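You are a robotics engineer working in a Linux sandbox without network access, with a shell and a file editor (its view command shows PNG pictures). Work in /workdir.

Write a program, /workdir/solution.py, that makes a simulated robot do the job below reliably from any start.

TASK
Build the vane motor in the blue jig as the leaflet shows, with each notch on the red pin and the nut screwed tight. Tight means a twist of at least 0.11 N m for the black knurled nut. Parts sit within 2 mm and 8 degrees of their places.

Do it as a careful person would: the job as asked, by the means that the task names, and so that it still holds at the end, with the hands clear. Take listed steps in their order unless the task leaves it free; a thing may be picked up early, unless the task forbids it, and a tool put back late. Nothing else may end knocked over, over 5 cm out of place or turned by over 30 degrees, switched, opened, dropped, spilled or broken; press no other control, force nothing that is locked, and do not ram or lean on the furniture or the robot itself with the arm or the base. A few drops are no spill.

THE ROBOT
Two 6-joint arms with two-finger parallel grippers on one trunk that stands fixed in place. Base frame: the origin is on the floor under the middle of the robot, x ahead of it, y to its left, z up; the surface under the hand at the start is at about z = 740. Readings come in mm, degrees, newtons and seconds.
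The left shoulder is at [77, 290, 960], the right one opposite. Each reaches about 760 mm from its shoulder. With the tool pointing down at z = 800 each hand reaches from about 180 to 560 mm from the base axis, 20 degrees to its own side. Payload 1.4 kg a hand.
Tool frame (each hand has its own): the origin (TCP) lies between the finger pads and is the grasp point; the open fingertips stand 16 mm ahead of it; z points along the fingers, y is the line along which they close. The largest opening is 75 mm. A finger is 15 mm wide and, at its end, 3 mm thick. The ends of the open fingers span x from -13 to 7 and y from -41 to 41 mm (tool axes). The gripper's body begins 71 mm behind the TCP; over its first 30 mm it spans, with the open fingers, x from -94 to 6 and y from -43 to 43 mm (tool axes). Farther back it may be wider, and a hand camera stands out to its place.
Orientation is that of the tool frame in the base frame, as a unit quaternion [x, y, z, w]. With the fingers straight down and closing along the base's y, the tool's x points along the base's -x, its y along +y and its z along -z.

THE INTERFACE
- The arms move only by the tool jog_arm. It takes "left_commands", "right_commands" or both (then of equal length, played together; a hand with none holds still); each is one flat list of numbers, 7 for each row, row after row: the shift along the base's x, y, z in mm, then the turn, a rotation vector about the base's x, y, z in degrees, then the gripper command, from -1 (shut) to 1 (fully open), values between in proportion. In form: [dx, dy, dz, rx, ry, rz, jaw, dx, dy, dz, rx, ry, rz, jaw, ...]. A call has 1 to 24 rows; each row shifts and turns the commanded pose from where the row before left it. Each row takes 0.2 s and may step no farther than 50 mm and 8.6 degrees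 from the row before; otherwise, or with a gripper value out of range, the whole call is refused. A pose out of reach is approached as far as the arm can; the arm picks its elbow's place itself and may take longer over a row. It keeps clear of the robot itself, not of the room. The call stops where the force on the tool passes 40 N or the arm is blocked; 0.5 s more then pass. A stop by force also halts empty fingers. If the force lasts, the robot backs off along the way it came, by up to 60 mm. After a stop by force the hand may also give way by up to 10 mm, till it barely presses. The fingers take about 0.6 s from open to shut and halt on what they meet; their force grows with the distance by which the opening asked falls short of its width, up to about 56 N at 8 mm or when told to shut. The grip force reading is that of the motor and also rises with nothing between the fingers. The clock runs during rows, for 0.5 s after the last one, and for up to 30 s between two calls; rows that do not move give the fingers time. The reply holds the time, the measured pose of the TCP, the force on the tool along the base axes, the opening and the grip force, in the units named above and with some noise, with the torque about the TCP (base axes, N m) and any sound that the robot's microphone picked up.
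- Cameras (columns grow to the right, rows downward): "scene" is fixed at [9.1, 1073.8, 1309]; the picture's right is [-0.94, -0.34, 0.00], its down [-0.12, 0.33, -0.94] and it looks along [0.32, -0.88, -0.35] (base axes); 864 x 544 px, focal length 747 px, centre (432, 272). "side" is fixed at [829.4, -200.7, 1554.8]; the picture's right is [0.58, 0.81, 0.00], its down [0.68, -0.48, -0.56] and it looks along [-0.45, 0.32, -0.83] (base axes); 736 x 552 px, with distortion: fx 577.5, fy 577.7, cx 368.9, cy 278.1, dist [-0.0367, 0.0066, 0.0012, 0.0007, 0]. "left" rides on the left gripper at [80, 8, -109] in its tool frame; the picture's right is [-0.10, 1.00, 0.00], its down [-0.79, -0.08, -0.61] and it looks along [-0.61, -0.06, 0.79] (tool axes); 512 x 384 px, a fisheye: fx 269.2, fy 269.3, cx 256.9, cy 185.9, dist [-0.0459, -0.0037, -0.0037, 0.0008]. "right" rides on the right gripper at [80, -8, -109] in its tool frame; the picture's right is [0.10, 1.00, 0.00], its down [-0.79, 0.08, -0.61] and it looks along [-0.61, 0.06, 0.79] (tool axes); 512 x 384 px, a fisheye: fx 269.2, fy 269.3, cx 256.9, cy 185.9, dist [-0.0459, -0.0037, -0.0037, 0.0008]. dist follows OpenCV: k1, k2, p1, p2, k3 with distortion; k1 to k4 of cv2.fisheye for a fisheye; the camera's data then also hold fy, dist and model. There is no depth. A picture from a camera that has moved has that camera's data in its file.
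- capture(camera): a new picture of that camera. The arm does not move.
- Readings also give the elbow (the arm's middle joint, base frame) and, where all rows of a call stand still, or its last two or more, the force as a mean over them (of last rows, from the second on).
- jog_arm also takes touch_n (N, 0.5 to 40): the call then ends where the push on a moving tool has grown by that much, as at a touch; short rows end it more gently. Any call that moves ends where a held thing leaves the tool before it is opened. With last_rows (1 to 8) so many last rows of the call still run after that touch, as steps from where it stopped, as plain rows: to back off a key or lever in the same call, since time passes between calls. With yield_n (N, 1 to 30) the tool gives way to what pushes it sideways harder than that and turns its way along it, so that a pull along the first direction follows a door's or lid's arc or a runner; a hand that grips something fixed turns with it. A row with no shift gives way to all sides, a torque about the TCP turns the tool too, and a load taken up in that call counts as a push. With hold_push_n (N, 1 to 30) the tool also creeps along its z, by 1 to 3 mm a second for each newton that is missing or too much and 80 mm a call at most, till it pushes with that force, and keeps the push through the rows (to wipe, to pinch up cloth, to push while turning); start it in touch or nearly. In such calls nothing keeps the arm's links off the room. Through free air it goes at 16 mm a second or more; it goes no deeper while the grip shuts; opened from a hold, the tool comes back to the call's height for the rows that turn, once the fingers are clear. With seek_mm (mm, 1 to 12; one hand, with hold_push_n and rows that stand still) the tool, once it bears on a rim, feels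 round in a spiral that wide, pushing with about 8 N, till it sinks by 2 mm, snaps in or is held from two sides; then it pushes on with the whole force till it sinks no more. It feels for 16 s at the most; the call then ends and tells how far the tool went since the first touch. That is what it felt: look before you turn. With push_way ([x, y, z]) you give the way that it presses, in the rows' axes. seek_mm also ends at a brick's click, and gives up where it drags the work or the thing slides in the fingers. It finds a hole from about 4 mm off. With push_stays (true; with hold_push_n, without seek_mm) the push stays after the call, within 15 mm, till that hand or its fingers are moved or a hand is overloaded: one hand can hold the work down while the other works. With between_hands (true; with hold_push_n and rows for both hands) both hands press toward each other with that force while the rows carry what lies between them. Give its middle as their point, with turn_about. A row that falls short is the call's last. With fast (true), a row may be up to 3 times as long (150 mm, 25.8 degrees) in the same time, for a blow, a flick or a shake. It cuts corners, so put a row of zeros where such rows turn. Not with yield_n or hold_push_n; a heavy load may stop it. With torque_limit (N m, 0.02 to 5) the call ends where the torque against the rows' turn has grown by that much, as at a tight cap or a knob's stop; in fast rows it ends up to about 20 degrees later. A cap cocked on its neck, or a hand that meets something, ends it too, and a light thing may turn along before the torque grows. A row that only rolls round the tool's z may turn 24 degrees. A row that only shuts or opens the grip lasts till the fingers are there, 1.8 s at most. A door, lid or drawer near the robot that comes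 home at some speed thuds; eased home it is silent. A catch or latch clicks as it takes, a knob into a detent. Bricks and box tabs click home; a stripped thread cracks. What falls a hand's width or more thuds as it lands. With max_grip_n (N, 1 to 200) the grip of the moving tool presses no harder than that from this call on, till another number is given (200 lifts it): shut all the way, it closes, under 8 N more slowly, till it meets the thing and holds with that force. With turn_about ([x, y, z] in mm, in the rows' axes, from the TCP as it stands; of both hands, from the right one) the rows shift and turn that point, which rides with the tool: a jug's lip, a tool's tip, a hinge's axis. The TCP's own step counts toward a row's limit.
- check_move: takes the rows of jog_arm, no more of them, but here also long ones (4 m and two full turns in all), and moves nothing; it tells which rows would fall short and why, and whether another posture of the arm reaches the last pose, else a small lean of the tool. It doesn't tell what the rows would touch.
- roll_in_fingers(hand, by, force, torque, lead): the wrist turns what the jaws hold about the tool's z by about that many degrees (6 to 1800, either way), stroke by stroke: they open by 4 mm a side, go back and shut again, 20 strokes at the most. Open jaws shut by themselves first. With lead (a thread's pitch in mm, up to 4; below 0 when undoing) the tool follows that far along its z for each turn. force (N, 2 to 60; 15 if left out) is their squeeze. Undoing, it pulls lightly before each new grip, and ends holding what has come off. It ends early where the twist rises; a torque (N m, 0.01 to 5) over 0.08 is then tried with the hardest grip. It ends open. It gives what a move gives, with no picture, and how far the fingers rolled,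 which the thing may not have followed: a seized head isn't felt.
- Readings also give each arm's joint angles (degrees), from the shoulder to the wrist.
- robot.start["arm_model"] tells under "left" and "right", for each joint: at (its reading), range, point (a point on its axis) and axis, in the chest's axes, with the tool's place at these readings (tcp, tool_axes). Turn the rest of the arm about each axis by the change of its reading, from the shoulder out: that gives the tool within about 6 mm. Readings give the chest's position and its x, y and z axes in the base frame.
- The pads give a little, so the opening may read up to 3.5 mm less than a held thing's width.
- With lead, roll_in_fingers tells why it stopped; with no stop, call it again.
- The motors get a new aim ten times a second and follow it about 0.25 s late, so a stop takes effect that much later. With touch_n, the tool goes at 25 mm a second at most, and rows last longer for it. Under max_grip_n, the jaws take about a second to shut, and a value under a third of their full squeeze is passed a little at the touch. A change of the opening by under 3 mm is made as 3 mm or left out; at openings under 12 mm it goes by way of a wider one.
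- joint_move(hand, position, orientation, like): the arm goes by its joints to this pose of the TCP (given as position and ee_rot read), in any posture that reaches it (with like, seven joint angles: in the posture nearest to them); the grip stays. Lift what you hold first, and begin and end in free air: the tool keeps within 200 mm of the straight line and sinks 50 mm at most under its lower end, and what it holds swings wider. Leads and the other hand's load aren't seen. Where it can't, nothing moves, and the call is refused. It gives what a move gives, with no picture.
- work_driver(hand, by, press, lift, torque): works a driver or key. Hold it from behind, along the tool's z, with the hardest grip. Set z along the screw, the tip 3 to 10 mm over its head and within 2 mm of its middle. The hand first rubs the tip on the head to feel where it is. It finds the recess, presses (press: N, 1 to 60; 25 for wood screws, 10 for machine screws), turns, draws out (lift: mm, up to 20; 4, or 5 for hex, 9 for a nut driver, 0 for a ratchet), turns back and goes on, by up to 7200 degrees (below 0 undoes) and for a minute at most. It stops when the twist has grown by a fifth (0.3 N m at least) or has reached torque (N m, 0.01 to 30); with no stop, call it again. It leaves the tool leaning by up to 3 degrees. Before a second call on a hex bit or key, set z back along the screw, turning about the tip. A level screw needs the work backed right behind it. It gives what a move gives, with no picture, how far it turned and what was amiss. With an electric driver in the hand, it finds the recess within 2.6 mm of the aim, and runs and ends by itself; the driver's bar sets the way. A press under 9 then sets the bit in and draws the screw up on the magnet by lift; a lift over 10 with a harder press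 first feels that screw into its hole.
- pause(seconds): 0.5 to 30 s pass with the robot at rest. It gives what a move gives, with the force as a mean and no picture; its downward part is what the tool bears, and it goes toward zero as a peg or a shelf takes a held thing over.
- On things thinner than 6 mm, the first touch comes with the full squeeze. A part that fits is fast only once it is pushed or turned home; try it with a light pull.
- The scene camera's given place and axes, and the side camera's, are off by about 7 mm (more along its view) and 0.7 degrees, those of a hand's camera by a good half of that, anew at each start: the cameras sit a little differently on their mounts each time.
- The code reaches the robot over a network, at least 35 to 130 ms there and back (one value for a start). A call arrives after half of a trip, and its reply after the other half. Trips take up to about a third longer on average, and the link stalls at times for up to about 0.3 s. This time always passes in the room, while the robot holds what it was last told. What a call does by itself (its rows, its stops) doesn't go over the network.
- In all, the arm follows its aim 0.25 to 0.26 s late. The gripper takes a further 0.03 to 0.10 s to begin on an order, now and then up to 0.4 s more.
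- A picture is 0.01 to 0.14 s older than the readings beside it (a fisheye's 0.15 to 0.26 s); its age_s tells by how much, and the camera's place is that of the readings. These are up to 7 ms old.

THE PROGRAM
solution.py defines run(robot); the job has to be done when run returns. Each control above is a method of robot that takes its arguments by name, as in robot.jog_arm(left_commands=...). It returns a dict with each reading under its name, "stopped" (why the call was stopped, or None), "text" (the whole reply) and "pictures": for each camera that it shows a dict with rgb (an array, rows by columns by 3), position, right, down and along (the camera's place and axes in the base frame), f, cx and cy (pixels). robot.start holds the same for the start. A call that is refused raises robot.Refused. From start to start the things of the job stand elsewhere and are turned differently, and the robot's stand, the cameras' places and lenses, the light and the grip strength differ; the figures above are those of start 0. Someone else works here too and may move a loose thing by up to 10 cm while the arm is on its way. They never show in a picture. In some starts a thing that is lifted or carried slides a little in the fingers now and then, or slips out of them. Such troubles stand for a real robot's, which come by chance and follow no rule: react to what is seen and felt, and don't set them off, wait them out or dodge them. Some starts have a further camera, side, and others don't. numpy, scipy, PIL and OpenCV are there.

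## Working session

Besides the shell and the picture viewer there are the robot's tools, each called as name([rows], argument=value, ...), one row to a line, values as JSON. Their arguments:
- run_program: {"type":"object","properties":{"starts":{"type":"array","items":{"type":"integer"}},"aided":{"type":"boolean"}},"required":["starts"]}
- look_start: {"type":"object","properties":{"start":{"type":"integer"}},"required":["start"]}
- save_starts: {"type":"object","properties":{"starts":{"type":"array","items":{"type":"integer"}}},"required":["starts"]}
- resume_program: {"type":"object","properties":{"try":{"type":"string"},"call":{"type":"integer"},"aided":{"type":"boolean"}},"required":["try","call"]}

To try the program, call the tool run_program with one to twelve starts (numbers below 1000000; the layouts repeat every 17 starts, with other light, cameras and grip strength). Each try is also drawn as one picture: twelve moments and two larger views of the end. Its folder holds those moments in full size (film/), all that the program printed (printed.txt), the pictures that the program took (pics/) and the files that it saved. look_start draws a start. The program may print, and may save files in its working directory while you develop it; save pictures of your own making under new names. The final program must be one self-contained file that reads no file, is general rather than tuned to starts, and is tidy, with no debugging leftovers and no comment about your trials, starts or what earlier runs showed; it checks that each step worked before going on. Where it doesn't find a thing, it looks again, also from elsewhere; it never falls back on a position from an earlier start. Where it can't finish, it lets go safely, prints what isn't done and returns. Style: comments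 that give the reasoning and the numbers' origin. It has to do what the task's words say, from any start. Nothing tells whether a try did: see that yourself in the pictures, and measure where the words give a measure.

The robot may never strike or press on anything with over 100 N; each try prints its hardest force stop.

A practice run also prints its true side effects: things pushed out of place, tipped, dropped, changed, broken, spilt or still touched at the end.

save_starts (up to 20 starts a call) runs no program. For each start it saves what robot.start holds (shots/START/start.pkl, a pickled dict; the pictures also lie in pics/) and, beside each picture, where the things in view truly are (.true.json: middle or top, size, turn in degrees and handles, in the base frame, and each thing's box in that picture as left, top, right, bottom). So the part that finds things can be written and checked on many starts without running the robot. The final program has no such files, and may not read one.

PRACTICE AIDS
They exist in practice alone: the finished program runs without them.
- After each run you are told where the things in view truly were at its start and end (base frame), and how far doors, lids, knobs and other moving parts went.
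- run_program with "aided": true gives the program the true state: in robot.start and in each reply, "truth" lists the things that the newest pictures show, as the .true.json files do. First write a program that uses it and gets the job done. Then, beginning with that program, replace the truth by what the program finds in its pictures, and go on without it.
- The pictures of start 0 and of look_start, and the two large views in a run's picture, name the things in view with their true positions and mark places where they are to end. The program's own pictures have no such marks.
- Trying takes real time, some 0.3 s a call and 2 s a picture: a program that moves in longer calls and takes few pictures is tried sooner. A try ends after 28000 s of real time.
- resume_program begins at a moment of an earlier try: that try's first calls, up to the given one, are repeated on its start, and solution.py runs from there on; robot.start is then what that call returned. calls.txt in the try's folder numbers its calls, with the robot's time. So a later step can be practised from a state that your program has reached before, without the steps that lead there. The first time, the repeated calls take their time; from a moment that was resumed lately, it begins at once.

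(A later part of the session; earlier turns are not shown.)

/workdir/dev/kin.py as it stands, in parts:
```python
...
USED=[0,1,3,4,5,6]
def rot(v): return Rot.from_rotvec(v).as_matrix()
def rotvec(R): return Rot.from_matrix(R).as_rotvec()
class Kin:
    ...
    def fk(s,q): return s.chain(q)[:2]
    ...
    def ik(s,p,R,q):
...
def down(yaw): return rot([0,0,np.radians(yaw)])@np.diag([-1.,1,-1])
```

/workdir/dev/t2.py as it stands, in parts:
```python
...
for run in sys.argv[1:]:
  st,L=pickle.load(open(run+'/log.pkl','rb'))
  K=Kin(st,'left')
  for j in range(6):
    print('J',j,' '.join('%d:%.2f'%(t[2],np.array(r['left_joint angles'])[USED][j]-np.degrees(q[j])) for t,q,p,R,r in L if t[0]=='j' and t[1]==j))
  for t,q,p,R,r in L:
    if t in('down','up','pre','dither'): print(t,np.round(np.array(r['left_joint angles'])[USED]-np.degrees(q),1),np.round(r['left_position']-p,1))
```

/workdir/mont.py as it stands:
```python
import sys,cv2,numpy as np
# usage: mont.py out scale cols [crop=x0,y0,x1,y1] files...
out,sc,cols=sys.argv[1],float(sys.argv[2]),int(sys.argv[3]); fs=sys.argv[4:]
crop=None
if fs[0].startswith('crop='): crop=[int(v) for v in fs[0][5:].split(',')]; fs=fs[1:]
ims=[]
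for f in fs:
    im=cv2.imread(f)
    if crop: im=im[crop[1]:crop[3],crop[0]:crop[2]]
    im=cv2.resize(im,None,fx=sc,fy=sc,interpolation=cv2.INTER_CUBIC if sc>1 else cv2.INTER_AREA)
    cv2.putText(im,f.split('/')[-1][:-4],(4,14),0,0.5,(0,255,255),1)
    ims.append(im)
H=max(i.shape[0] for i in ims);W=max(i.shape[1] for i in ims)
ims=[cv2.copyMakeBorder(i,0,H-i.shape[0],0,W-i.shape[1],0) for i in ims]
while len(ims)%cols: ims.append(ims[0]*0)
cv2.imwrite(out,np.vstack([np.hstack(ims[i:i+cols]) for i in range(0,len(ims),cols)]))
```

View /workdir/pics/a.png

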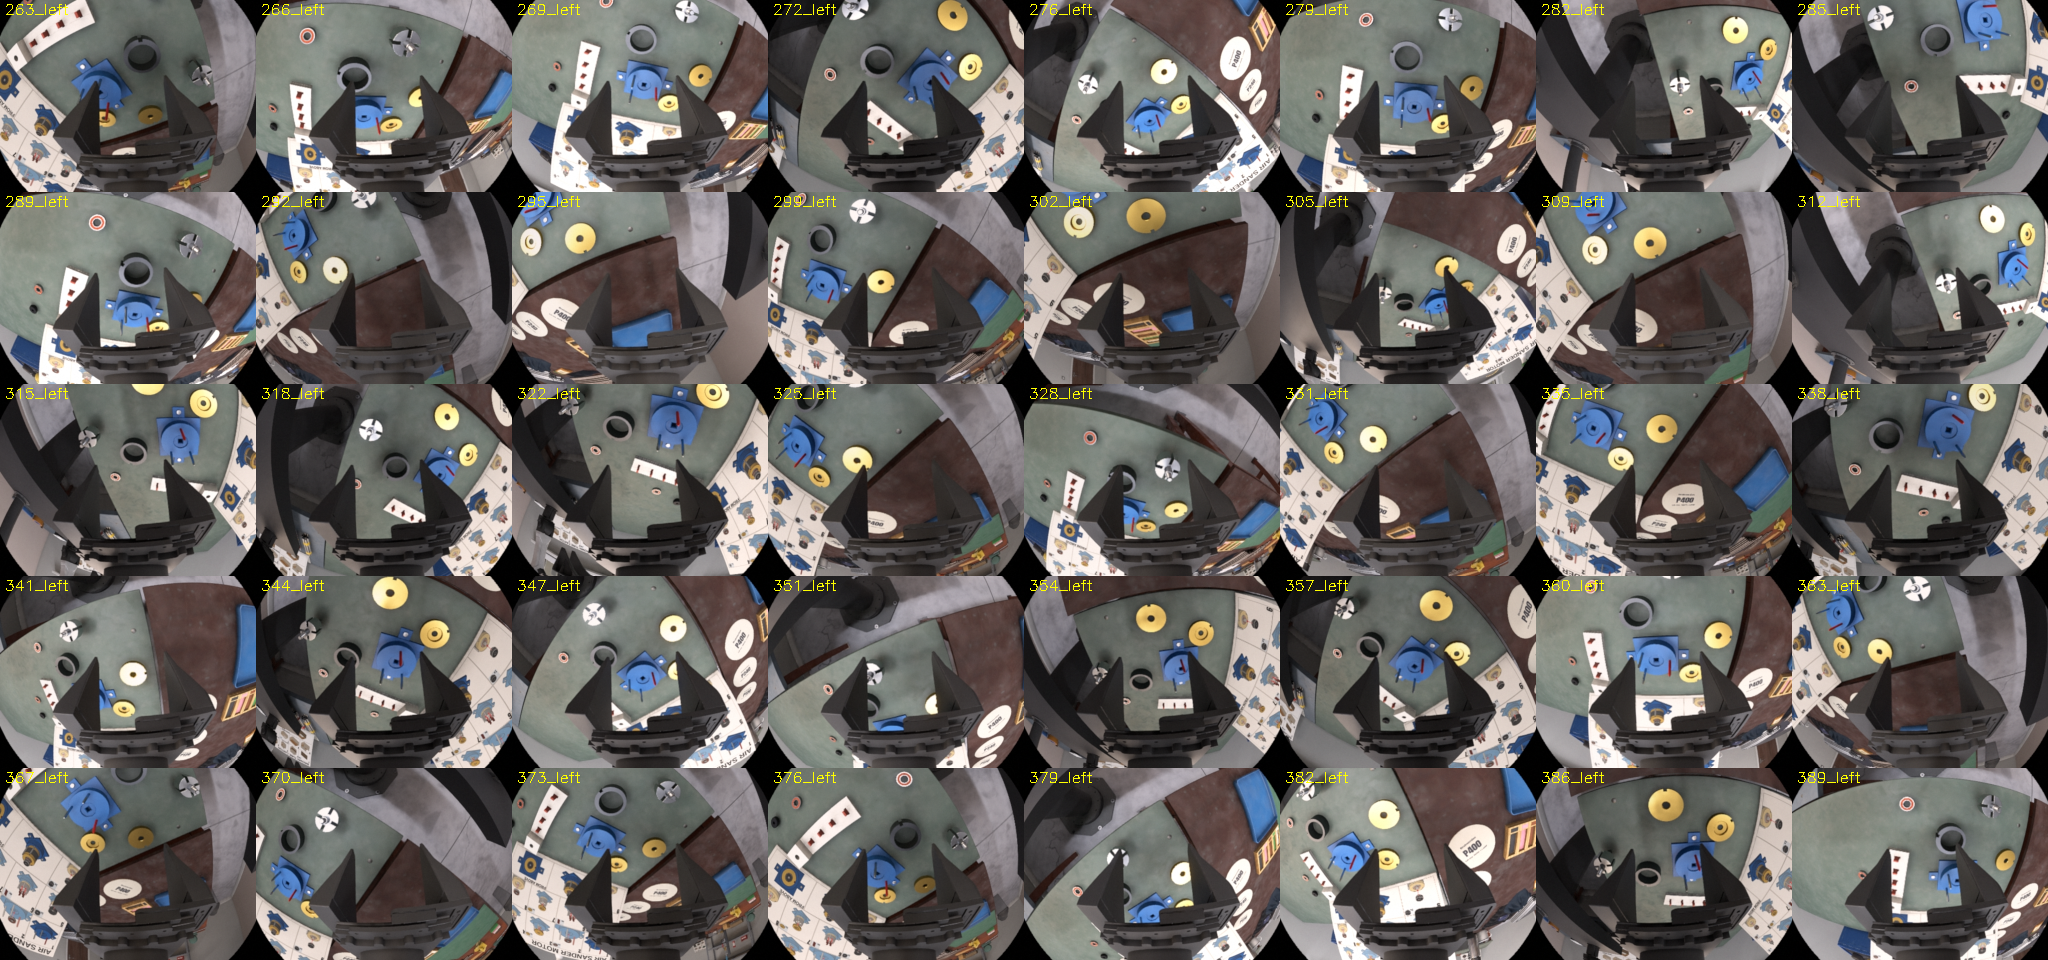

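```bash
cd /workdir; cat > dev/expbase.py <<'E'
import pickle,time,traceback
LOG=[]
class Arm:
    def __init__(s,robot,h):
        s.robot=robot;s.h=h;s.K=Kin(robot.start,h);s.q=s.K.at.copy();s.p,s.R=s.K.fk(s.q);s.jaw=1;s.r=robot.start
    def send(s,poses,tag='',**k):
        rows=[]
        for p,R in poses:
            rows+=list(p-s.p)+list(np.degrees(rotvec(R@s.R.T)))+[s.jaw]
            s.p,s.R=p,R; s.q,e=s.K.ik(s.p,s.R,s.q)
        s.r=s.robot.jog_arm(**{s.h+'_commands':[float(v) for v in rows]},**k)
        LOG.append((tag,s.q.copy(),s.p.copy(),s.R.copy(),s.r)); return s.r
    def goto(s,p,R=None,n=None,tag='goto',**k):
        p=np.array(p,float)
        if R is None: R=s.R
        p0,R0=s.p,s.R; w=rotvec(R@R0.T)
        if n is None: n=int(max(np.linalg.norm(p-p0)/25,np.degrees(np.linalg.norm(w))/8))+1
        return s.send([(p0+(p-p0)*t,rot(w*t)@R0) for t in np.arange(1,n+1)/n],tag,**k)
    def cap(s,c=None):
        r=s.robot.capture(camera=c or s.h); LOG.append(('cap',None,None,None,r)); return r
    def ok(s,p,R):
        q,e=s.K.ik(np.array(p,float),R,s.q)
        return e<0.01 and q[2]>0.35 and (np.abs(q-s.K.range.T)>0.04).all()
def run(robot):
    try: run1(robot)
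    except Exception: traceback.print_exc()
    pickle.dump((robot.start,LOG),open('log.pkl','wb'))
E
cat > dev/exp2.py <<'E'
def run1(robot):
    L=Arm(robot,'left');Rr=Arm(robot,'right')
    def view(A,tgt,yaw,tilt,back,up):
        R=down(yaw)@rot([0,np.radians(-tilt),0])
        p=np.array(tgt,float)+[0,0,up]+back*np.array([np.cos(np.radians(yaw)),np.sin(np.radians(yaw)),0])
        if not A.ok(p,R): print('skip',tgt,yaw,tilt); return
        A.goto([A.p[0],A.p[1],max(A.p[2],865)]); A.goto([p[0],p[1],max(p[2],865)],R); A.goto(p,R); A.goto(p,R,1); A.cap(); print(len(LOG),tgt,yaw,tilt,A.r['stopped'])
    for yaw,tilt in ((0,0),(-45,0),(-90,0),(45,0),(85,0),(-20,30),(-70,30),(40,30)):
        view(L,[478,112,810],yaw,tilt,25,35)
    for tgt,up in (([451,224,750],35),([399,74,764],35),([322,137,816],32),([331,-7,748],35)):
        for yaw,tilt in ((-10,0),(-80,0),(60,0),(-60,30)):
            if tgt[0]==399 and yaw>-20: up2=70
            else: up2=up
            view(L,tgt,yaw,tilt,30 if tilt==0 else 10,up2)
    view(L,[552,177,750],70,0,0,70);view(L,[552,177,750],-20,25,0,80)
    L.goto([L.p[0],L.p[1],880]);L.goto([330,200,950],down(0))
    for tgt,yaw,tilt in (([503,-141,748],0,0),([503,-141,748],-70,0),([503,-141,748],-10,35),([560,-177,756],-80,0),([560,-177,756],10,35),([460,-38,767],0,10),([460,-38,767],80,0),([460,-38,767],-60,10),([500,-45,767],70,25)):
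        view(Rr,tgt,yaw,tilt,20,32)
    Rr.goto([Rr.p[0],Rr.p[1],880])
    # look at the left fingers with the right camera
    L.goto([380,60,900],down(0))
    for jaw in (1,-1):
        L.jaw=jaw; L.goto([380,60,900],down(0),3)
        R=down(90)@rot([0,np.radians(-45),0]); Rr.goto([400,-60,930],R); Rr.goto(Rr.p); Rr.cap(); L.cap()
    L.goto([380,60,900],down(-90)); L.goto(L.p); Rr.cap()
    for jaw in (-0.9,-0.6,-0.3,0,0.5,1):
        L.jaw=jaw; L.goto(L.p,n=3); L.cap()
    Rr.goto([300,-200,950],down(0))
    for p in ([560,120,900],[560,0,900],[600,100,960]):
        L.goto(p,down(-10)@rot([0,np.radians(-35),0]));L.goto(L.p);L.cap()
E
cat dev/kin.py dev/expbase.py dev/exp2.py > solution.py; python3 -c "
import sys; sys.path.insert(0,'dev')
from kin import *
print(down(0)@rot([0,np.radians(-30),0])[:,2])"
```

```text
[ 0.5        0.        -0.8660254]
```

run_program(starts=[0], aided=true)

```text
start 0: the program ran to its end; ended at 191 s after 164 calls; force stops 0; side effects: none; picture: runs/005_start0/film.png
truly, at the start (base frame, mm): ball bearing middle [503.0, -141.0, 744.0], turned -51.0 degrees; bronze end plate middle [451.0, 224.0, 745.0], turned -91.0 degrees; ball bearing middle [331.0, -7.0, 744.0], turned 112.0 degrees; bronze end plate middle [552.0, 177.0, 745.0], turned -141.0 degrees; dark motor cylinder middle [399.0, 74.0, 752.0], turned 69.0 degrees; slotted rotor middle [322.0, 137.0, 778.0], turned -178.0 degrees; fibre vane middle [543.0, -56.0, 755.0], turned -102.0 degrees; fibre vane middle [510.0, -49.0, 755.0], turned -102.0 degrees; fibre vane middle [477.0, -42.0, 755.0], turned -102.0 degrees; fibre vane middle [443.0, -35.0, 755.0], turned -102.0 degrees; black knurled nut middle [581.0, -177.0, 748.0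], turned 7.0 degrees; nylon parts holder middle [522.0, -52.0, 756.0], turned 78.0 degrees; yellow-taped bundle middle [185.0, -480.0, 758.0], turned -179.0 degrees; fine P400 sanding disc middle [590.0, 373.0, 761.0], turned 115.0 degrees; red-taped bundle middle [115.0, -480.0, 758.0], turned -180.0 degrees
truly, at the end (base frame, mm): ball bearing middle [503.0, -141.0, 744.0], turned -51.0 degrees; bronze end plate middle [451.0, 224.0, 745.0], turned -91.0 degrees; ball bearing middle [331.0, -7.0, 744.0], turned 112.0 degrees; bronze end plate middle [552.0, 177.0, 745.0], turned -141.0 degrees; dark motor cylinder middle [399.0, 74.0, 752.0], turned 69.0 degrees; slotted rotor middle [322.0, 137.0, 778.0], turned -178.0 degrees; fibre vane middle [543.0, -56.0, 755.0], turned -102.0 degrees; fibre vane middle [510.0, -49.0, 755.0], turned -102.0 degrees; fibre vane middle [477.0, -42.0, 755.0], turned -102.0 degrees; fibre vane middle [443.0, -35.0, 755.0], turned -102.0 degrees; black knurled nut middle [581.0, -177.0, 748.0], turned 7.0 degrees; leaflet middle [738.0, 61.0, 873.0], turned -90.0 degrees; nylon parts holder middle [522.0, -52.0, 756.0], turned 78.0 degrees; fine P400 sanding disc middle [590.0, 373.0, 761.0], turned 115.0 degrees; yellow-taped bundle middle [185.0, -480.0, 758.0], turned -179.0 degrees; medium P240 sanding disc middle [735.0, 369.0, 761.0], turned 95.0 degrees
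skip [478, 112, 810] 0 0
skip [478, 112, 810] -45 0
5 [478, 112, 810] -90 0 None
10 [478, 112, 810] 45 0 None
15 [478, 112, 810] 85 0 None
20 [478, 112, 810] -20 30 None
25 [478, 112, 810] -70 30 None
30 [478, 112, 810] 40 30 None
35 [451, 224, 750] -10 0 None
40 [451, 224, 750] -80 0 None
45 [451, 224, 750] 60 0 None
50 [451, 224, 750] -60 30 None
55 [399, 74, 764] -10 0 None
60 [399, 74, 764] -80 0 None
65 [399, 74, 764] 60 0 None
70 [399, 74, 764] -60 30 None
75 [322, 137, 816] -10 0 None
80 [322, 137, 816] -80 0 None
85 [322, 137, 816] 60 0 None
90 [322, 137, 816] -60 30 None
95 [331, -7, 748] -10 0 None
100 [331, -7, 748] -80 0 None
105 [331, -7, 748] 60 0 None
110 [331, -7, 748] -60 30 None
115 [552, 177, 750] 70 0 None
120 [552, 177, 750] -20 25 None
127 [503, -141, 748] 0 0 None
skip [503, -141, 748] -70 0
skip [503, -141, 748] -10 35
skip [560, -177, 756] -80 0
skip [560, -177, 756] 10 35
skip [460, -38, 767] 0 10
skip [460, -38, 767] 80 0
skip [460, -38, 767] -60 10
skip [500, -45, 767] 70 25
```

```bash
cd /workdir; ls runs/005_start0/pics/*.png | xargs -n1 basename | tr '\n' ' '; ls runs/005_start0/pics/*.png | tail -n +5 | xargs python3 mont.py pics/a.png 0.5 8
```

```text
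000_left.png 000_right.png 000_scene.png 000_side.png 006_left.png 012_left.png 017_left.png 024_left.png 029_left.png 035_left.png 042_left.png 048_left.png 054_left.png 060_left.png 066_left.png 072_left.png 078_left.png 084_left.png 090_left.png 096_left.png 102_left.png 108_left.png 114_left.png 119_left.png 125_left.png 132_left.png 138_left.png 143_left.png 152_right.png 159_right.png 160_left.png 164_right.png 165_left.png 168_right.png 171_left.png 173_left.png 175_left.png 177_left.png 179_left.png 181_left.png 186_left.png 189_left.png 192_left.png 
```

View /workdir/pics/a.png

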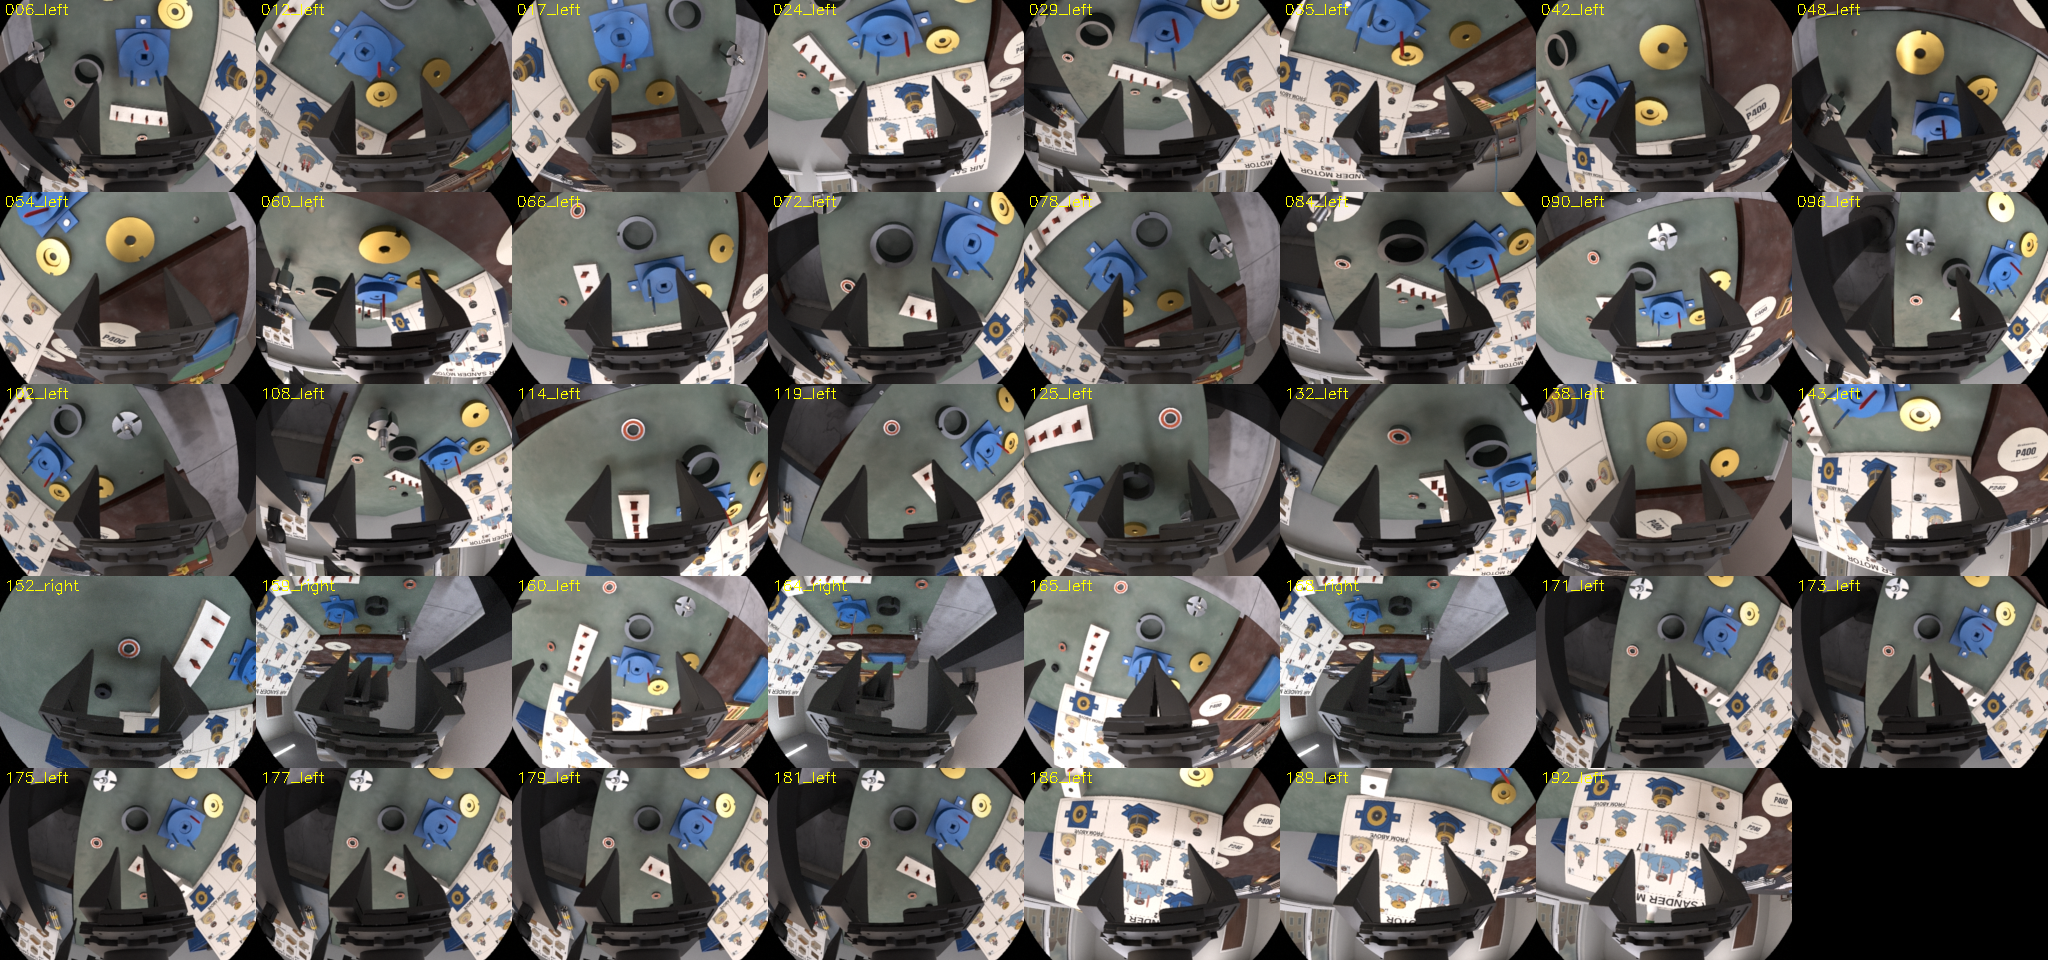

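```bash
cd /workdir; cat > crops.py <<'E'
import sys,cv2,numpy as np
# crops.py out size cols dir  name:cx:cy:half ...
out,size,cols,d=sys.argv[1],int(sys.argv[2]),int(sys.argv[3]),sys.argv[4]
ims=[]
for a in sys.argv[5:]:
    n,cx,cy,h=a.split(':');cx,cy,h=float(cx),float(cy),float(h)
    im=cv2.imread(f'{d}/{n}.png'); s=size/(2*h)
    M=np.array([[s,0,-(cx-h)*s],[0,s,-(cy-h)*s]])
    im=cv2.warpAffine(im,M,(size,size),flags=cv2.INTER_CUBIC)
    cv2.putText(im,a,(4,14),0,0.45,(0,255,255),1); ims.append(im)
while len(ims)%cols: ims.append(ims[0]*0)
cv2.imwrite(out,np.vstack([np.hstack(ims[i:i+cols]) for i in range(0,len(ims),cols)]))
E
python3 crops.py pics/a.png 440 4 runs/005_start0/pics 012_left:222:90:85 024_left:240:75:85 042_left:255:95:55 138_left:260:112:55 072_left:248:105:55 090_left:254:88:40 108_left:255:85:50 096_left:255:100:40 114_left:242:92:32 152_right:258:145:32 152_right:400:130:60 125_left:65:90:65
```

```text
(no output)
```

View /workdir/pics/a.png

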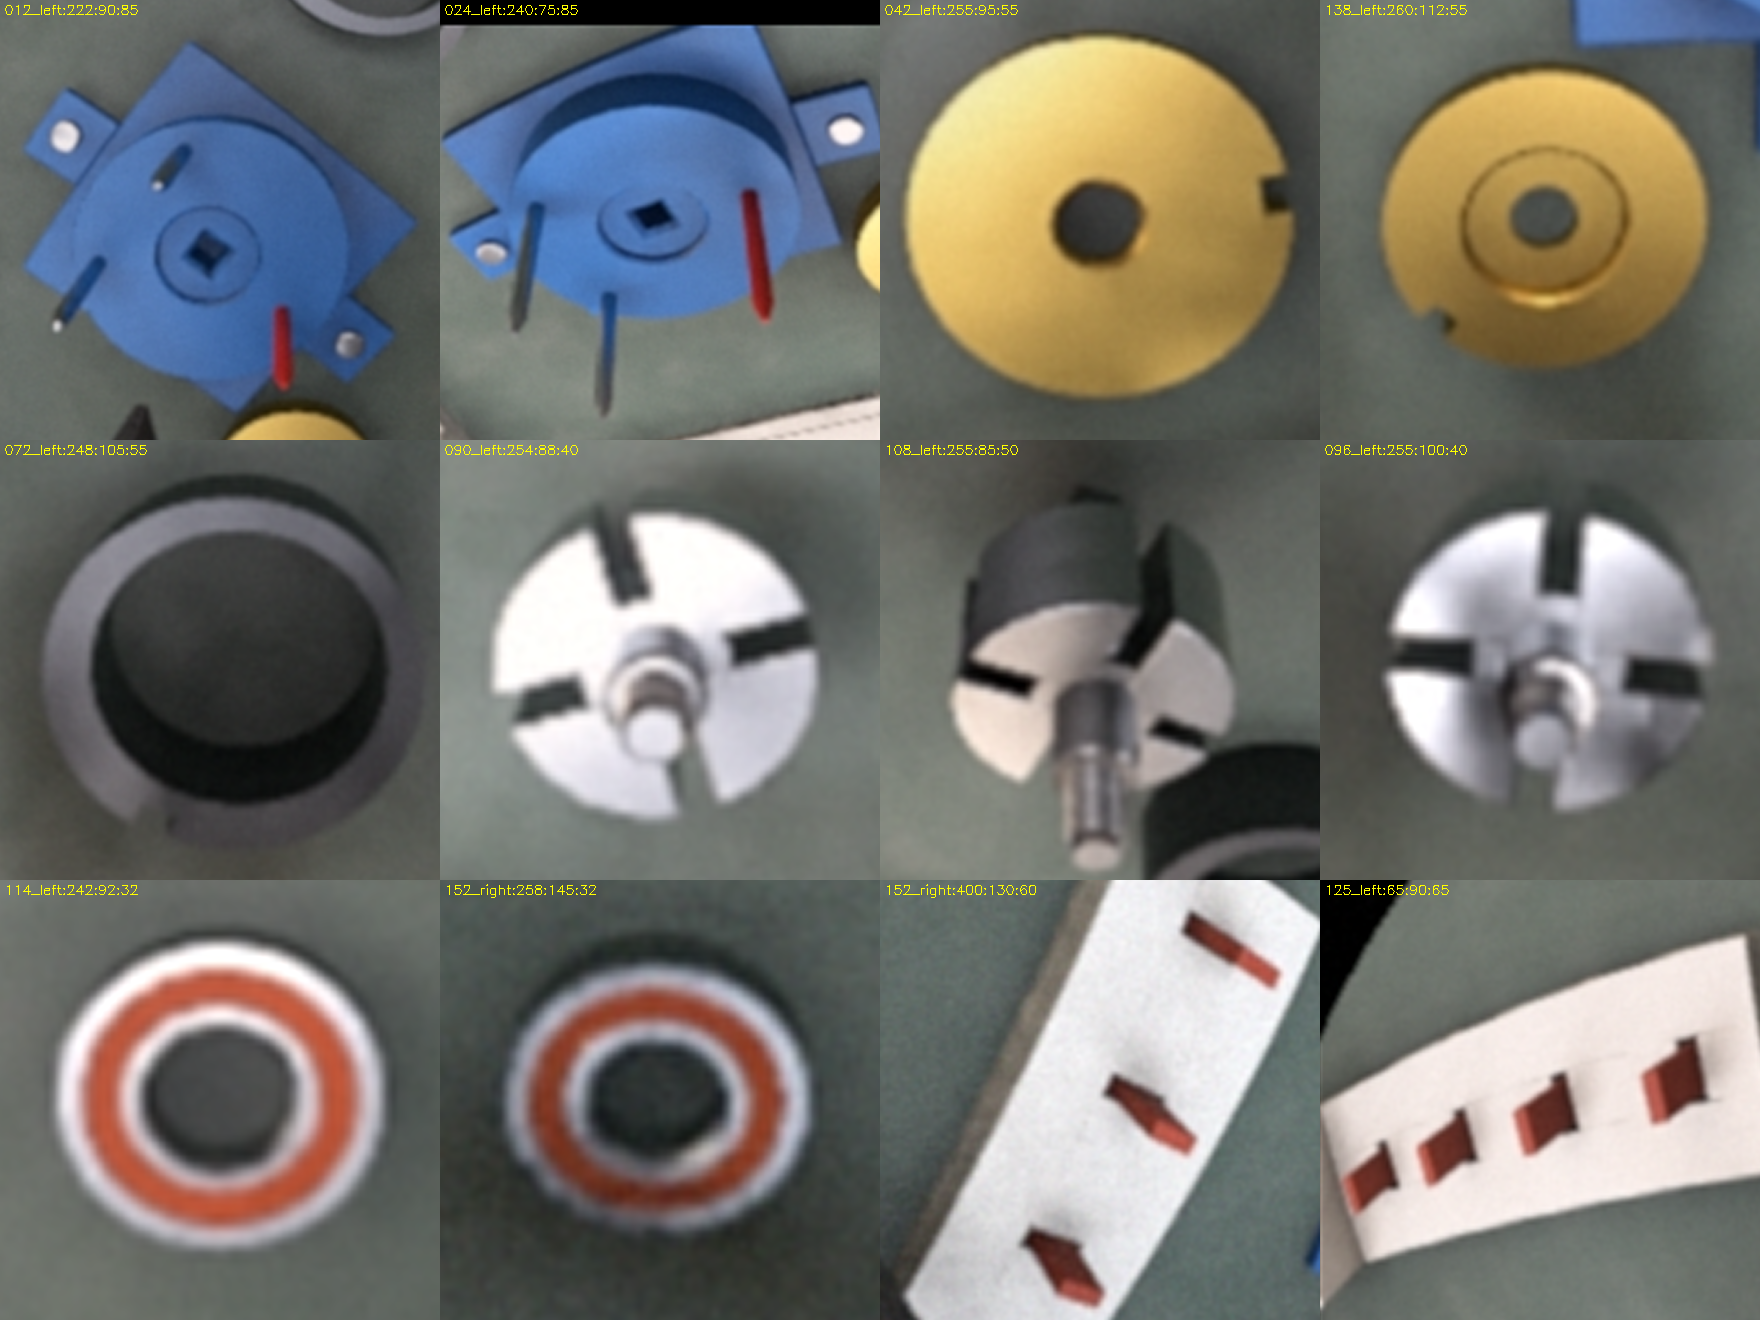

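```bash
cd /workdir; cat > dev/t3.py <<'E'
import pickle,sys,json,glob,cv2; sys.path.insert(0,'dev')
from kin import *
def proj(c,X):
    R=np.array([c['right'],c['down'],c['along']]); P=(X-c['position'])@R.T
    x=P[...,:2]/P[...,2:]; d=c.get('dist')
    if d is not None: r2=(x**2).sum(-1,keepdims=True); x=x*(1+d[0]*r2+d[1]*r2**2)
    return x*c['f']+[c['cx'],c['cy']]
out={}
for s in range(17):
    st=pickle.load(open(f'shots/{s}/start.pkl','rb'))
    th={}
    for f in glob.glob(f'shots/{s}/pics/*.true.json'):
        for t in json.load(open(f))['things']: th[(t['name'],tuple(t['centre']))]=t
    hold=[t for t in th.values() if 'nylon' in t['name']][0]
    gx,gy=np.meshgrid(np.arange(-90,90)+hold['centre'][0],np.arange(60,260)+hold['centre'][1])
    res=[]
    for cam in('side','scene'):
        c=st['pictures'][cam]
        uv=proj(c,np.stack([gx,gy,gx*0+752],-1)).astype(np.float32)
        im=cv2.remap(c['rgb'],uv[...,0],uv[...,1],1).astype(float)
        m=((im[...,2]>1.5*im[...,0])&(im[...,2]>1.15*im[...,1])&(im[...,2]>40)).astype(np.uint8)
        n,lab,stt,cen=cv2.connectedComponentsWithStats(m)
        if n>1:
            k=1+stt[1:,4].argmax(); res.append((gx[0,0]+cen[k,0],gy[0,0]+cen[k,1],stt[k,4]))
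    j=max(res,key=lambda r:r[2]) if res[0][2]<7000 else res[0]
    out[s]=dict(jig=j[:2],things=list(th.values()))
    dl=lambda p:np.hypot(p[0]-60,p[1]-300); dr=lambda p:np.hypot(p[0]-60,p[1]+300)
    txt=' '.join('%s %d/%d'%(t['name'].split()[-1][:4],dl(t['centre']),dr(t['centre'])) for k,t in sorted(th.items()) if any(w in t['name'] for w in('bearing','plate','cylinder','rotor','vane','nut')))
    print(s,'jig (%d,%d) %d/%d'%(j[0],j[1],dl(j),dr(j)),txt)
pickle.dump(out,open('dev/layouts.pkl','wb'))
K=Kin(st,'left')
for z in (752,790,820):
  for yaw in (0,45,90,115):
    row=[]
    for tilt in (0,10,20,30,40):
      best=0
      for x in range(400,800,4):
        R=rot([0,-np.radians(tilt),0])@down(yaw)
        q1,e=K.ik(np.array([x,300,z]),R,np.radians([0,50,60,60,90,yaw]))
        if e>0.1 or q1[2]<np.radians(24): break
        best=x-60
      row.append(best)
    print('z',z,'yaw',yaw,row)
E
python3 dev/t3.py
```

```text
0 jig (500,100) 483/595 bear 409/399 bear 625/470 nut 706/535 plat 398/653 plat 507/685 cyli 407/504 vane 508/465 vane 539/490 vane 569/515 vane 600/541 roto 308/509
1 jig (500,104) 481/597 bear 477/330 bear 614/414 nut 448/656 plat 307/603 plat 544/698 cyli 393/516 vane 488/454 vane 514/481 vane 542/509 vane 569/538 roto 671/545
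2 jig (502,-54) 566/505 bear 491/378 bear 672/583 nut 733/427 plat 461/540 plat 573/663 cyli 588/597 vane 577/363 vane 605/390 vane 634/417 vane 664/445 roto 437/439
3 jig (466,3) 503/507 bear 687/370 bear 550/592 nut 396/339 plat 427/561 plat 498/632 cyli 439/432 vane 556/318 vane 574/349 vane 593/382 vane 613/414 roto 531/266
4 jig (344,80) 359/475 bear 477/326 bear 405/577 nut 460/268 plat 291/587 plat 386/643 cyli 314/341 vane 381/348 vane 403/366 vane 428/386 vane 454/408 roto 267/448
5 jig (400,99) 394/525 bear 415/330 bear 473/292 nut 627/371 plat 258/449 plat 332/477 cyli 418/642 vane 447/396 vane 464/426 vane 482/456 vane 501/488 roto 578/439
6 jig (492,46) 501/553 bear 585/356 bear 604/615 nut 415/536 plat 439/624 plat 568/663 cyli 309/483 vane 468/380 vane 492/405 vane 518/431 vane 545/458 roto 667/434
7 jig (455,106) 440/567 bear 415/450 bear 507/659 nut 595/342 plat 390/631 plat 535/601 cyli 339/396 vane 474/401 vane 502/425 vane 531/449 vane 560/474 roto 393/460
8 jig (447,95) 438/553 bear 363/614 bear 683/480 nut 479/311 plat 293/588 plat 438/687 cyli 523/612 vane 464/447 vane 495/467 vane 526/488 vane 558/512 roto 327/475
9 jig (352,95) 357/492 bear 345/322 bear 584/246 nut 302/392 plat 215/551 plat 442/525 cyli 243/461 vane 399/356 vane 421/379 vane 443/402 vane 467/428 roto 435/259
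10 jig (485,5) 517/523 bear 614/313 bear 648/569 nut 419/365 plat 350/509 plat 524/672 cyli 472/466 vane 520/324 vane 535/356 vane 550/388 vane 569/421 roto 698/513
11 jig (441,-4) 487/482 bear 703/453 bear 532/604 nut 335/432 plat 398/524 plat 466/615 cyli 410/372 vane 497/300 vane 517/328 vane 537/357 vane 558/387 roto 592/302
12 jig (534,157) 495/659 bear 390/511 bear 513/397 nut 639/665 plat 408/600 plat 390/691 cyli 580/743 vane 443/450 vane 467/477 vane 492/505 vane 518/534 roto 633/444
13 jig (457,142) 427/595 bear 372/376 bear 509/612 nut 500/657 plat 341/640 plat 480/749 cyli 313/518 vane 399/441 vane 424/465 vane 451/490 vane 478/516 roto 441/723
14 jig (489,137) 459/613 bear 397/422 bear 550/719 nut 662/536 plat 293/641 plat 497/759 cyli 357/569 vane 494/454 vane 512/486 vane 533/518 vane 555/551 roto 475/683
15 jig (449,110) 432/566 bear 400/369 bear 572/311 nut 647/526 plat 288/593 plat 467/660 cyli 311/511 vane 469/411 vane 487/442 vane 507/474 vane 528/505 roto 557/420
16 jig (403,155) 372/570 bear 339/346 bear 466/559 nut 285/466 plat 210/562 plat 281/658 cyli 437/622 vane 408/363 vane 425/390 vane 444/417 vane 465/446 roto 518/389
z 752 yaw 0 [488, 528, 572, 612, 652]
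z 752 yaw 45 [500, 540, 584, 624, 660]
z 752 yaw 90 [528, 572, 612, 652, 684]
z 752 yaw 115 [548, 592, 632, 668, 700]
z 790 yaw 0 [484, 524, 568, 612, 652]
z 790 yaw 45 [496, 536, 580, 620, 660]
z 790 yaw 90 [524, 568, 608, 648, 684]
z 790 yaw 115 [544, 588, 628, 668, 700]
z 820 yaw 0 [480, 520, 564, 608, 648]
z 820 yaw 45 [492, 532, 576, 616, 656]
z 820 yaw 90 [520, 564, 604, 644, 684]
z 820 yaw 115 [540, 584, 624, 664, 700]
```

```bash
cd /workdir
cat > dev/sfm.py <<'E'
# offline: free camera poses from SIFT tracks, to learn the arm's error model
import pickle,sys,cv2; sys.path.insert(0,'dev')
from kin import *
from scipy.optimize import least_squares
import scipy.sparse as sp
np.set_printoptions(linewidth=200,suppress=True,precision=2)
def project(c,P):
    r=np.hypot(P[...,0],P[...,1])+1e-9; th=np.arctan2(r,P[...,2]); k=c['dist']; t2=th*th
    s=th*(1+t2*(k[0]+t2*(k[1]+t2*(k[2]+t2*k[3]))))/r
    return np.stack([c['f']*s*P[...,0]+c['cx'],c['fy']*s*P[...,1]+c['cy']],-1)
def rays(c,uv):
    x=(uv-[c['cx'],c['cy']])/[c['f'],c['fy']]; d=np.linalg.norm(x,axis=-1)+1e-9; th=d.copy(); k=c['dist']
    for i in range(8): t2=th*th; th=d/(1+t2*(k[0]+t2*(k[1]+t2*(k[2]+t2*k[3]))))
    return np.concatenate([x*(np.sin(th)/d)[...,None],np.cos(th)[...,None]],-1)
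def views(run,h):
    st,L=pickle.load(open(run+'/log.pkl','rb')); out=[]; last=st; hist=[]
    for tag,q,p,R,r in L:
        if tag!='cap': last=r; qc=q
        elif h in r['pictures']:
            c=dict(r['pictures'][h]); c['q']=np.radians(np.array(last[h+'_joint angles'])[USED]); c['qc']=qc; c['w']=last[h+'_grip_width']
            c['p']=np.array(last[h+'_position']); c['Rt']=Rot.from_quat(last[h+'_ee_rot']).as_matrix()
            c['R']=Rot.from_matrix(np.array([c['right'],c['down'],c['along']]).T).as_matrix(); c['t']=np.array(c['position']); out.append(c)
    return st,out
def sfm(V):
    sift=cv2.SIFT_create(1500,contrastThreshold=0.02)
    m=np.full((384,512),255,np.uint8); cv2.circle(m,(256,190),400,0,260)
    cv2.fillPoly(m,[np.array([[192,150],[206,160],[206,300],[265,300],[265,276],[330,270],[322,143],[336,143],[440,262],[420,320],[380,384],[160,384],[100,278]])],0)
    for c in V:
        kp,de=sift.detectAndCompute(cv2.cvtColor(c['rgb'],cv2.COLOR_RGB2GRAY),m if c['w']>70 else m*0+(np.arange(384)[:,None]<140).astype(np.uint8))
        c['uv']=np.array([k.pt for k in kp])-0.25; c['de']=np.sqrt(de/de.sum(1,keepdims=True)); c['ray']=rays(c,c['uv'])
    par={}
    def find(a):
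        while par.setdefault(a,a)!=a: a=par[a]
        return a
    for i,a in enumerate(V):
        for j,b in enumerate(V[:i]):
            S=a['de']@b['de'].T; k=S.argmax(1); s=np.sort(S,1)[:,-2:]
            ok=(np.sqrt(2-2*s[:,1].clip(max=1))<0.75*np.sqrt(2-2*s[:,0].clip(max=1)))&(S.argmax(0)[k]==np.arange(len(k)))
            ia=np.where(ok)[0]; ib=k[ia]; ra,rb=a['ray'][ia],b['ray'][ib]
            n=np.cross(a['t']-b['t'],ra@a['R'].T); e=np.abs((n*(rb@b['R'].T)).sum(1))/np.linalg.norm(n,axis=1)
            g=(e<0.15)&(ra[:,2]>0.3)&(rb[:,2]>0.3)
            if g.sum()<15: continue
            E,inl=cv2.findEssentialMat(ra[g,:2]/ra[g,2:],rb[g,:2]/rb[g,2:],np.eye(3),cv2.RANSAC,0.999,0.004)
            if inl is None or inl.sum()<12: continue
            for x,y in zip(ia[g][inl[:,0]>0],ib[g][inl[:,0]>0]): par[find((i,x))]=find((j,y))
    tr={}
    for a in list(par): tr.setdefault(find(a),[]).append(a)
    tr=[t for t in tr.values() if len(t)>=3 and len({a for a,b in t})==len(t)]
    X=[];obs=[]
    for t in tr:
        A=np.zeros((3,3));b=np.zeros(3);D=[]
        for i,k in t: d=V[i]['R']@V[i]['ray'][k]; M=np.eye(3)-np.outer(d,d); A+=M; b+=M@V[i]['t'];D.append(d)
        if np.linalg.eigvalsh(A)[0]<0.02: continue
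        x=np.linalg.solve(A,b)
        if all((x-V[i]['t'])@d>60 for (i,k),d in zip(t,D)): obs+=[(i,len(X),*V[i]['uv'][k]) for i,k in t]; X.append(x)
    X=np.array(X);obs=np.array(obs);vi=obs[:,0].astype(int);pi=obs[:,1].astype(int);uv=obs[:,2:]
    R0=np.array([c['R'] for c in V]);t0=np.array([c['t'] for c in V]);R=R0.copy();t=t0.copy();n=len(V);N=len(vi)
    for it in range(40):
        P=np.einsum('nji,nj->ni',R[vi],X[pi]-t[vi]); u=project(V[0],P); e=uv-u
        Jp=np.stack([(project(V[0],P+d*0.01)-u)/0.01 for d in np.eye(3)],-1)@R[vi].transpose(0,2,1)
        Jr=np.cross(Jp,(X[pi]-t[vi])[:,None,:])
        sc=max(0.5,20*0.75**it); w=1/np.sqrt(1+((e**2).sum(1)/sc**2))**(1 if it<20 else 2)
        J=np.concatenate([-Jp,Jr,Jp],-1)*w[:,None,None]
        cols=np.concatenate([vi[:,None]*6+np.arange(6),6*n+pi[:,None]*3+np.arange(3)],1)
        Js=sp.csr_matrix((J.ravel(),(np.repeat(np.arange(2*N),9),np.repeat(cols,2,0).ravel())),(2*N,6*n+3*len(X)))
        pw=np.r_[np.tile([1/30]*3+[5]*3,n),np.full(3*len(X),1e-3)]**2
        pr=np.r_[np.c_[t0-t,Rot.from_matrix(R0@R.transpose(0,2,1)).as_rotvec()].ravel(),np.zeros(3*len(X))]
        d=sp.linalg.spsolve((Js.T@Js+sp.diags(pw)).tocsc(),Js.T@(e*w[:,None]).ravel()+pw*pr)
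        dc=d[:6*n].reshape(n,6); t=t+dc[:,:3]; R=Rot.from_rotvec(dc[:,3:]).as_matrix()@R; X=X+d[6*n:].reshape(-1,3).clip(-50,50)
    r=np.linalg.norm(e,axis=1); print('points',len(X),'obs',N,'median',np.median(r),'inl',(r<1).mean())
    for i,c in enumerate(V): c['Rs'],c['ts'],c['n']=R[i],t[i],((vi==i)&(r<1)).sum()
    return X
if __name__=='__main__':
    for name,runs in (('s0',['runs/004_start0','runs/005_start0']),('s5',['runs/004_start5'])):
        V=[]
        for r in runs: st,v=views(r,'left'); V+=v
        X=sfm(V); print([int(c['n']) for c in V])
        for c in V:
            for k in('uv','de','ray'): del c[k]
        pickle.dump((st,V,X),open(f'dev/sfm_{name}.pkl','wb'))
E
time python3 dev/sfm.py
```

```text
points 1393 obs 9445 median 0.23159625501073475 inl 0.8236103758602435
[137, 68, 142, 89, 147, 100, 61, 37, 93, 68, 56, 127, 91, 140, 73, 40, 78, 117, 106, 106, 72, 94, 193, 142, 85, 159, 121, 33, 142, 131, 141, 77, 208, 51, 215, 121, 90, 128, 125, 64, 100, 127, 86, 144, 165, 199, 90, 88, 74, 98, 66, 59, 135, 125, 70, 61, 104, 131, 12, 91, 42, 63, 66, 173, 127, 31, 24, 31, 29, 24, 33, 139, 272, 160, 272]
points 1144 obs 6414 median 0.2113396178475108 inl 0.8492360461490489
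[99, 129, 195, 117, 198, 148, 146, 118, 151, 68, 95, 179, 117, 102, 107, 105, 110, 131, 147, 113, 126, 118, 206, 145, 180, 101, 198, 117, 128, 118, 227, 89, 161, 80, 207, 118, 143, 169, 114, 127]
real	1m41.058s
user	2m11.936s
sys	0m3.212s
```

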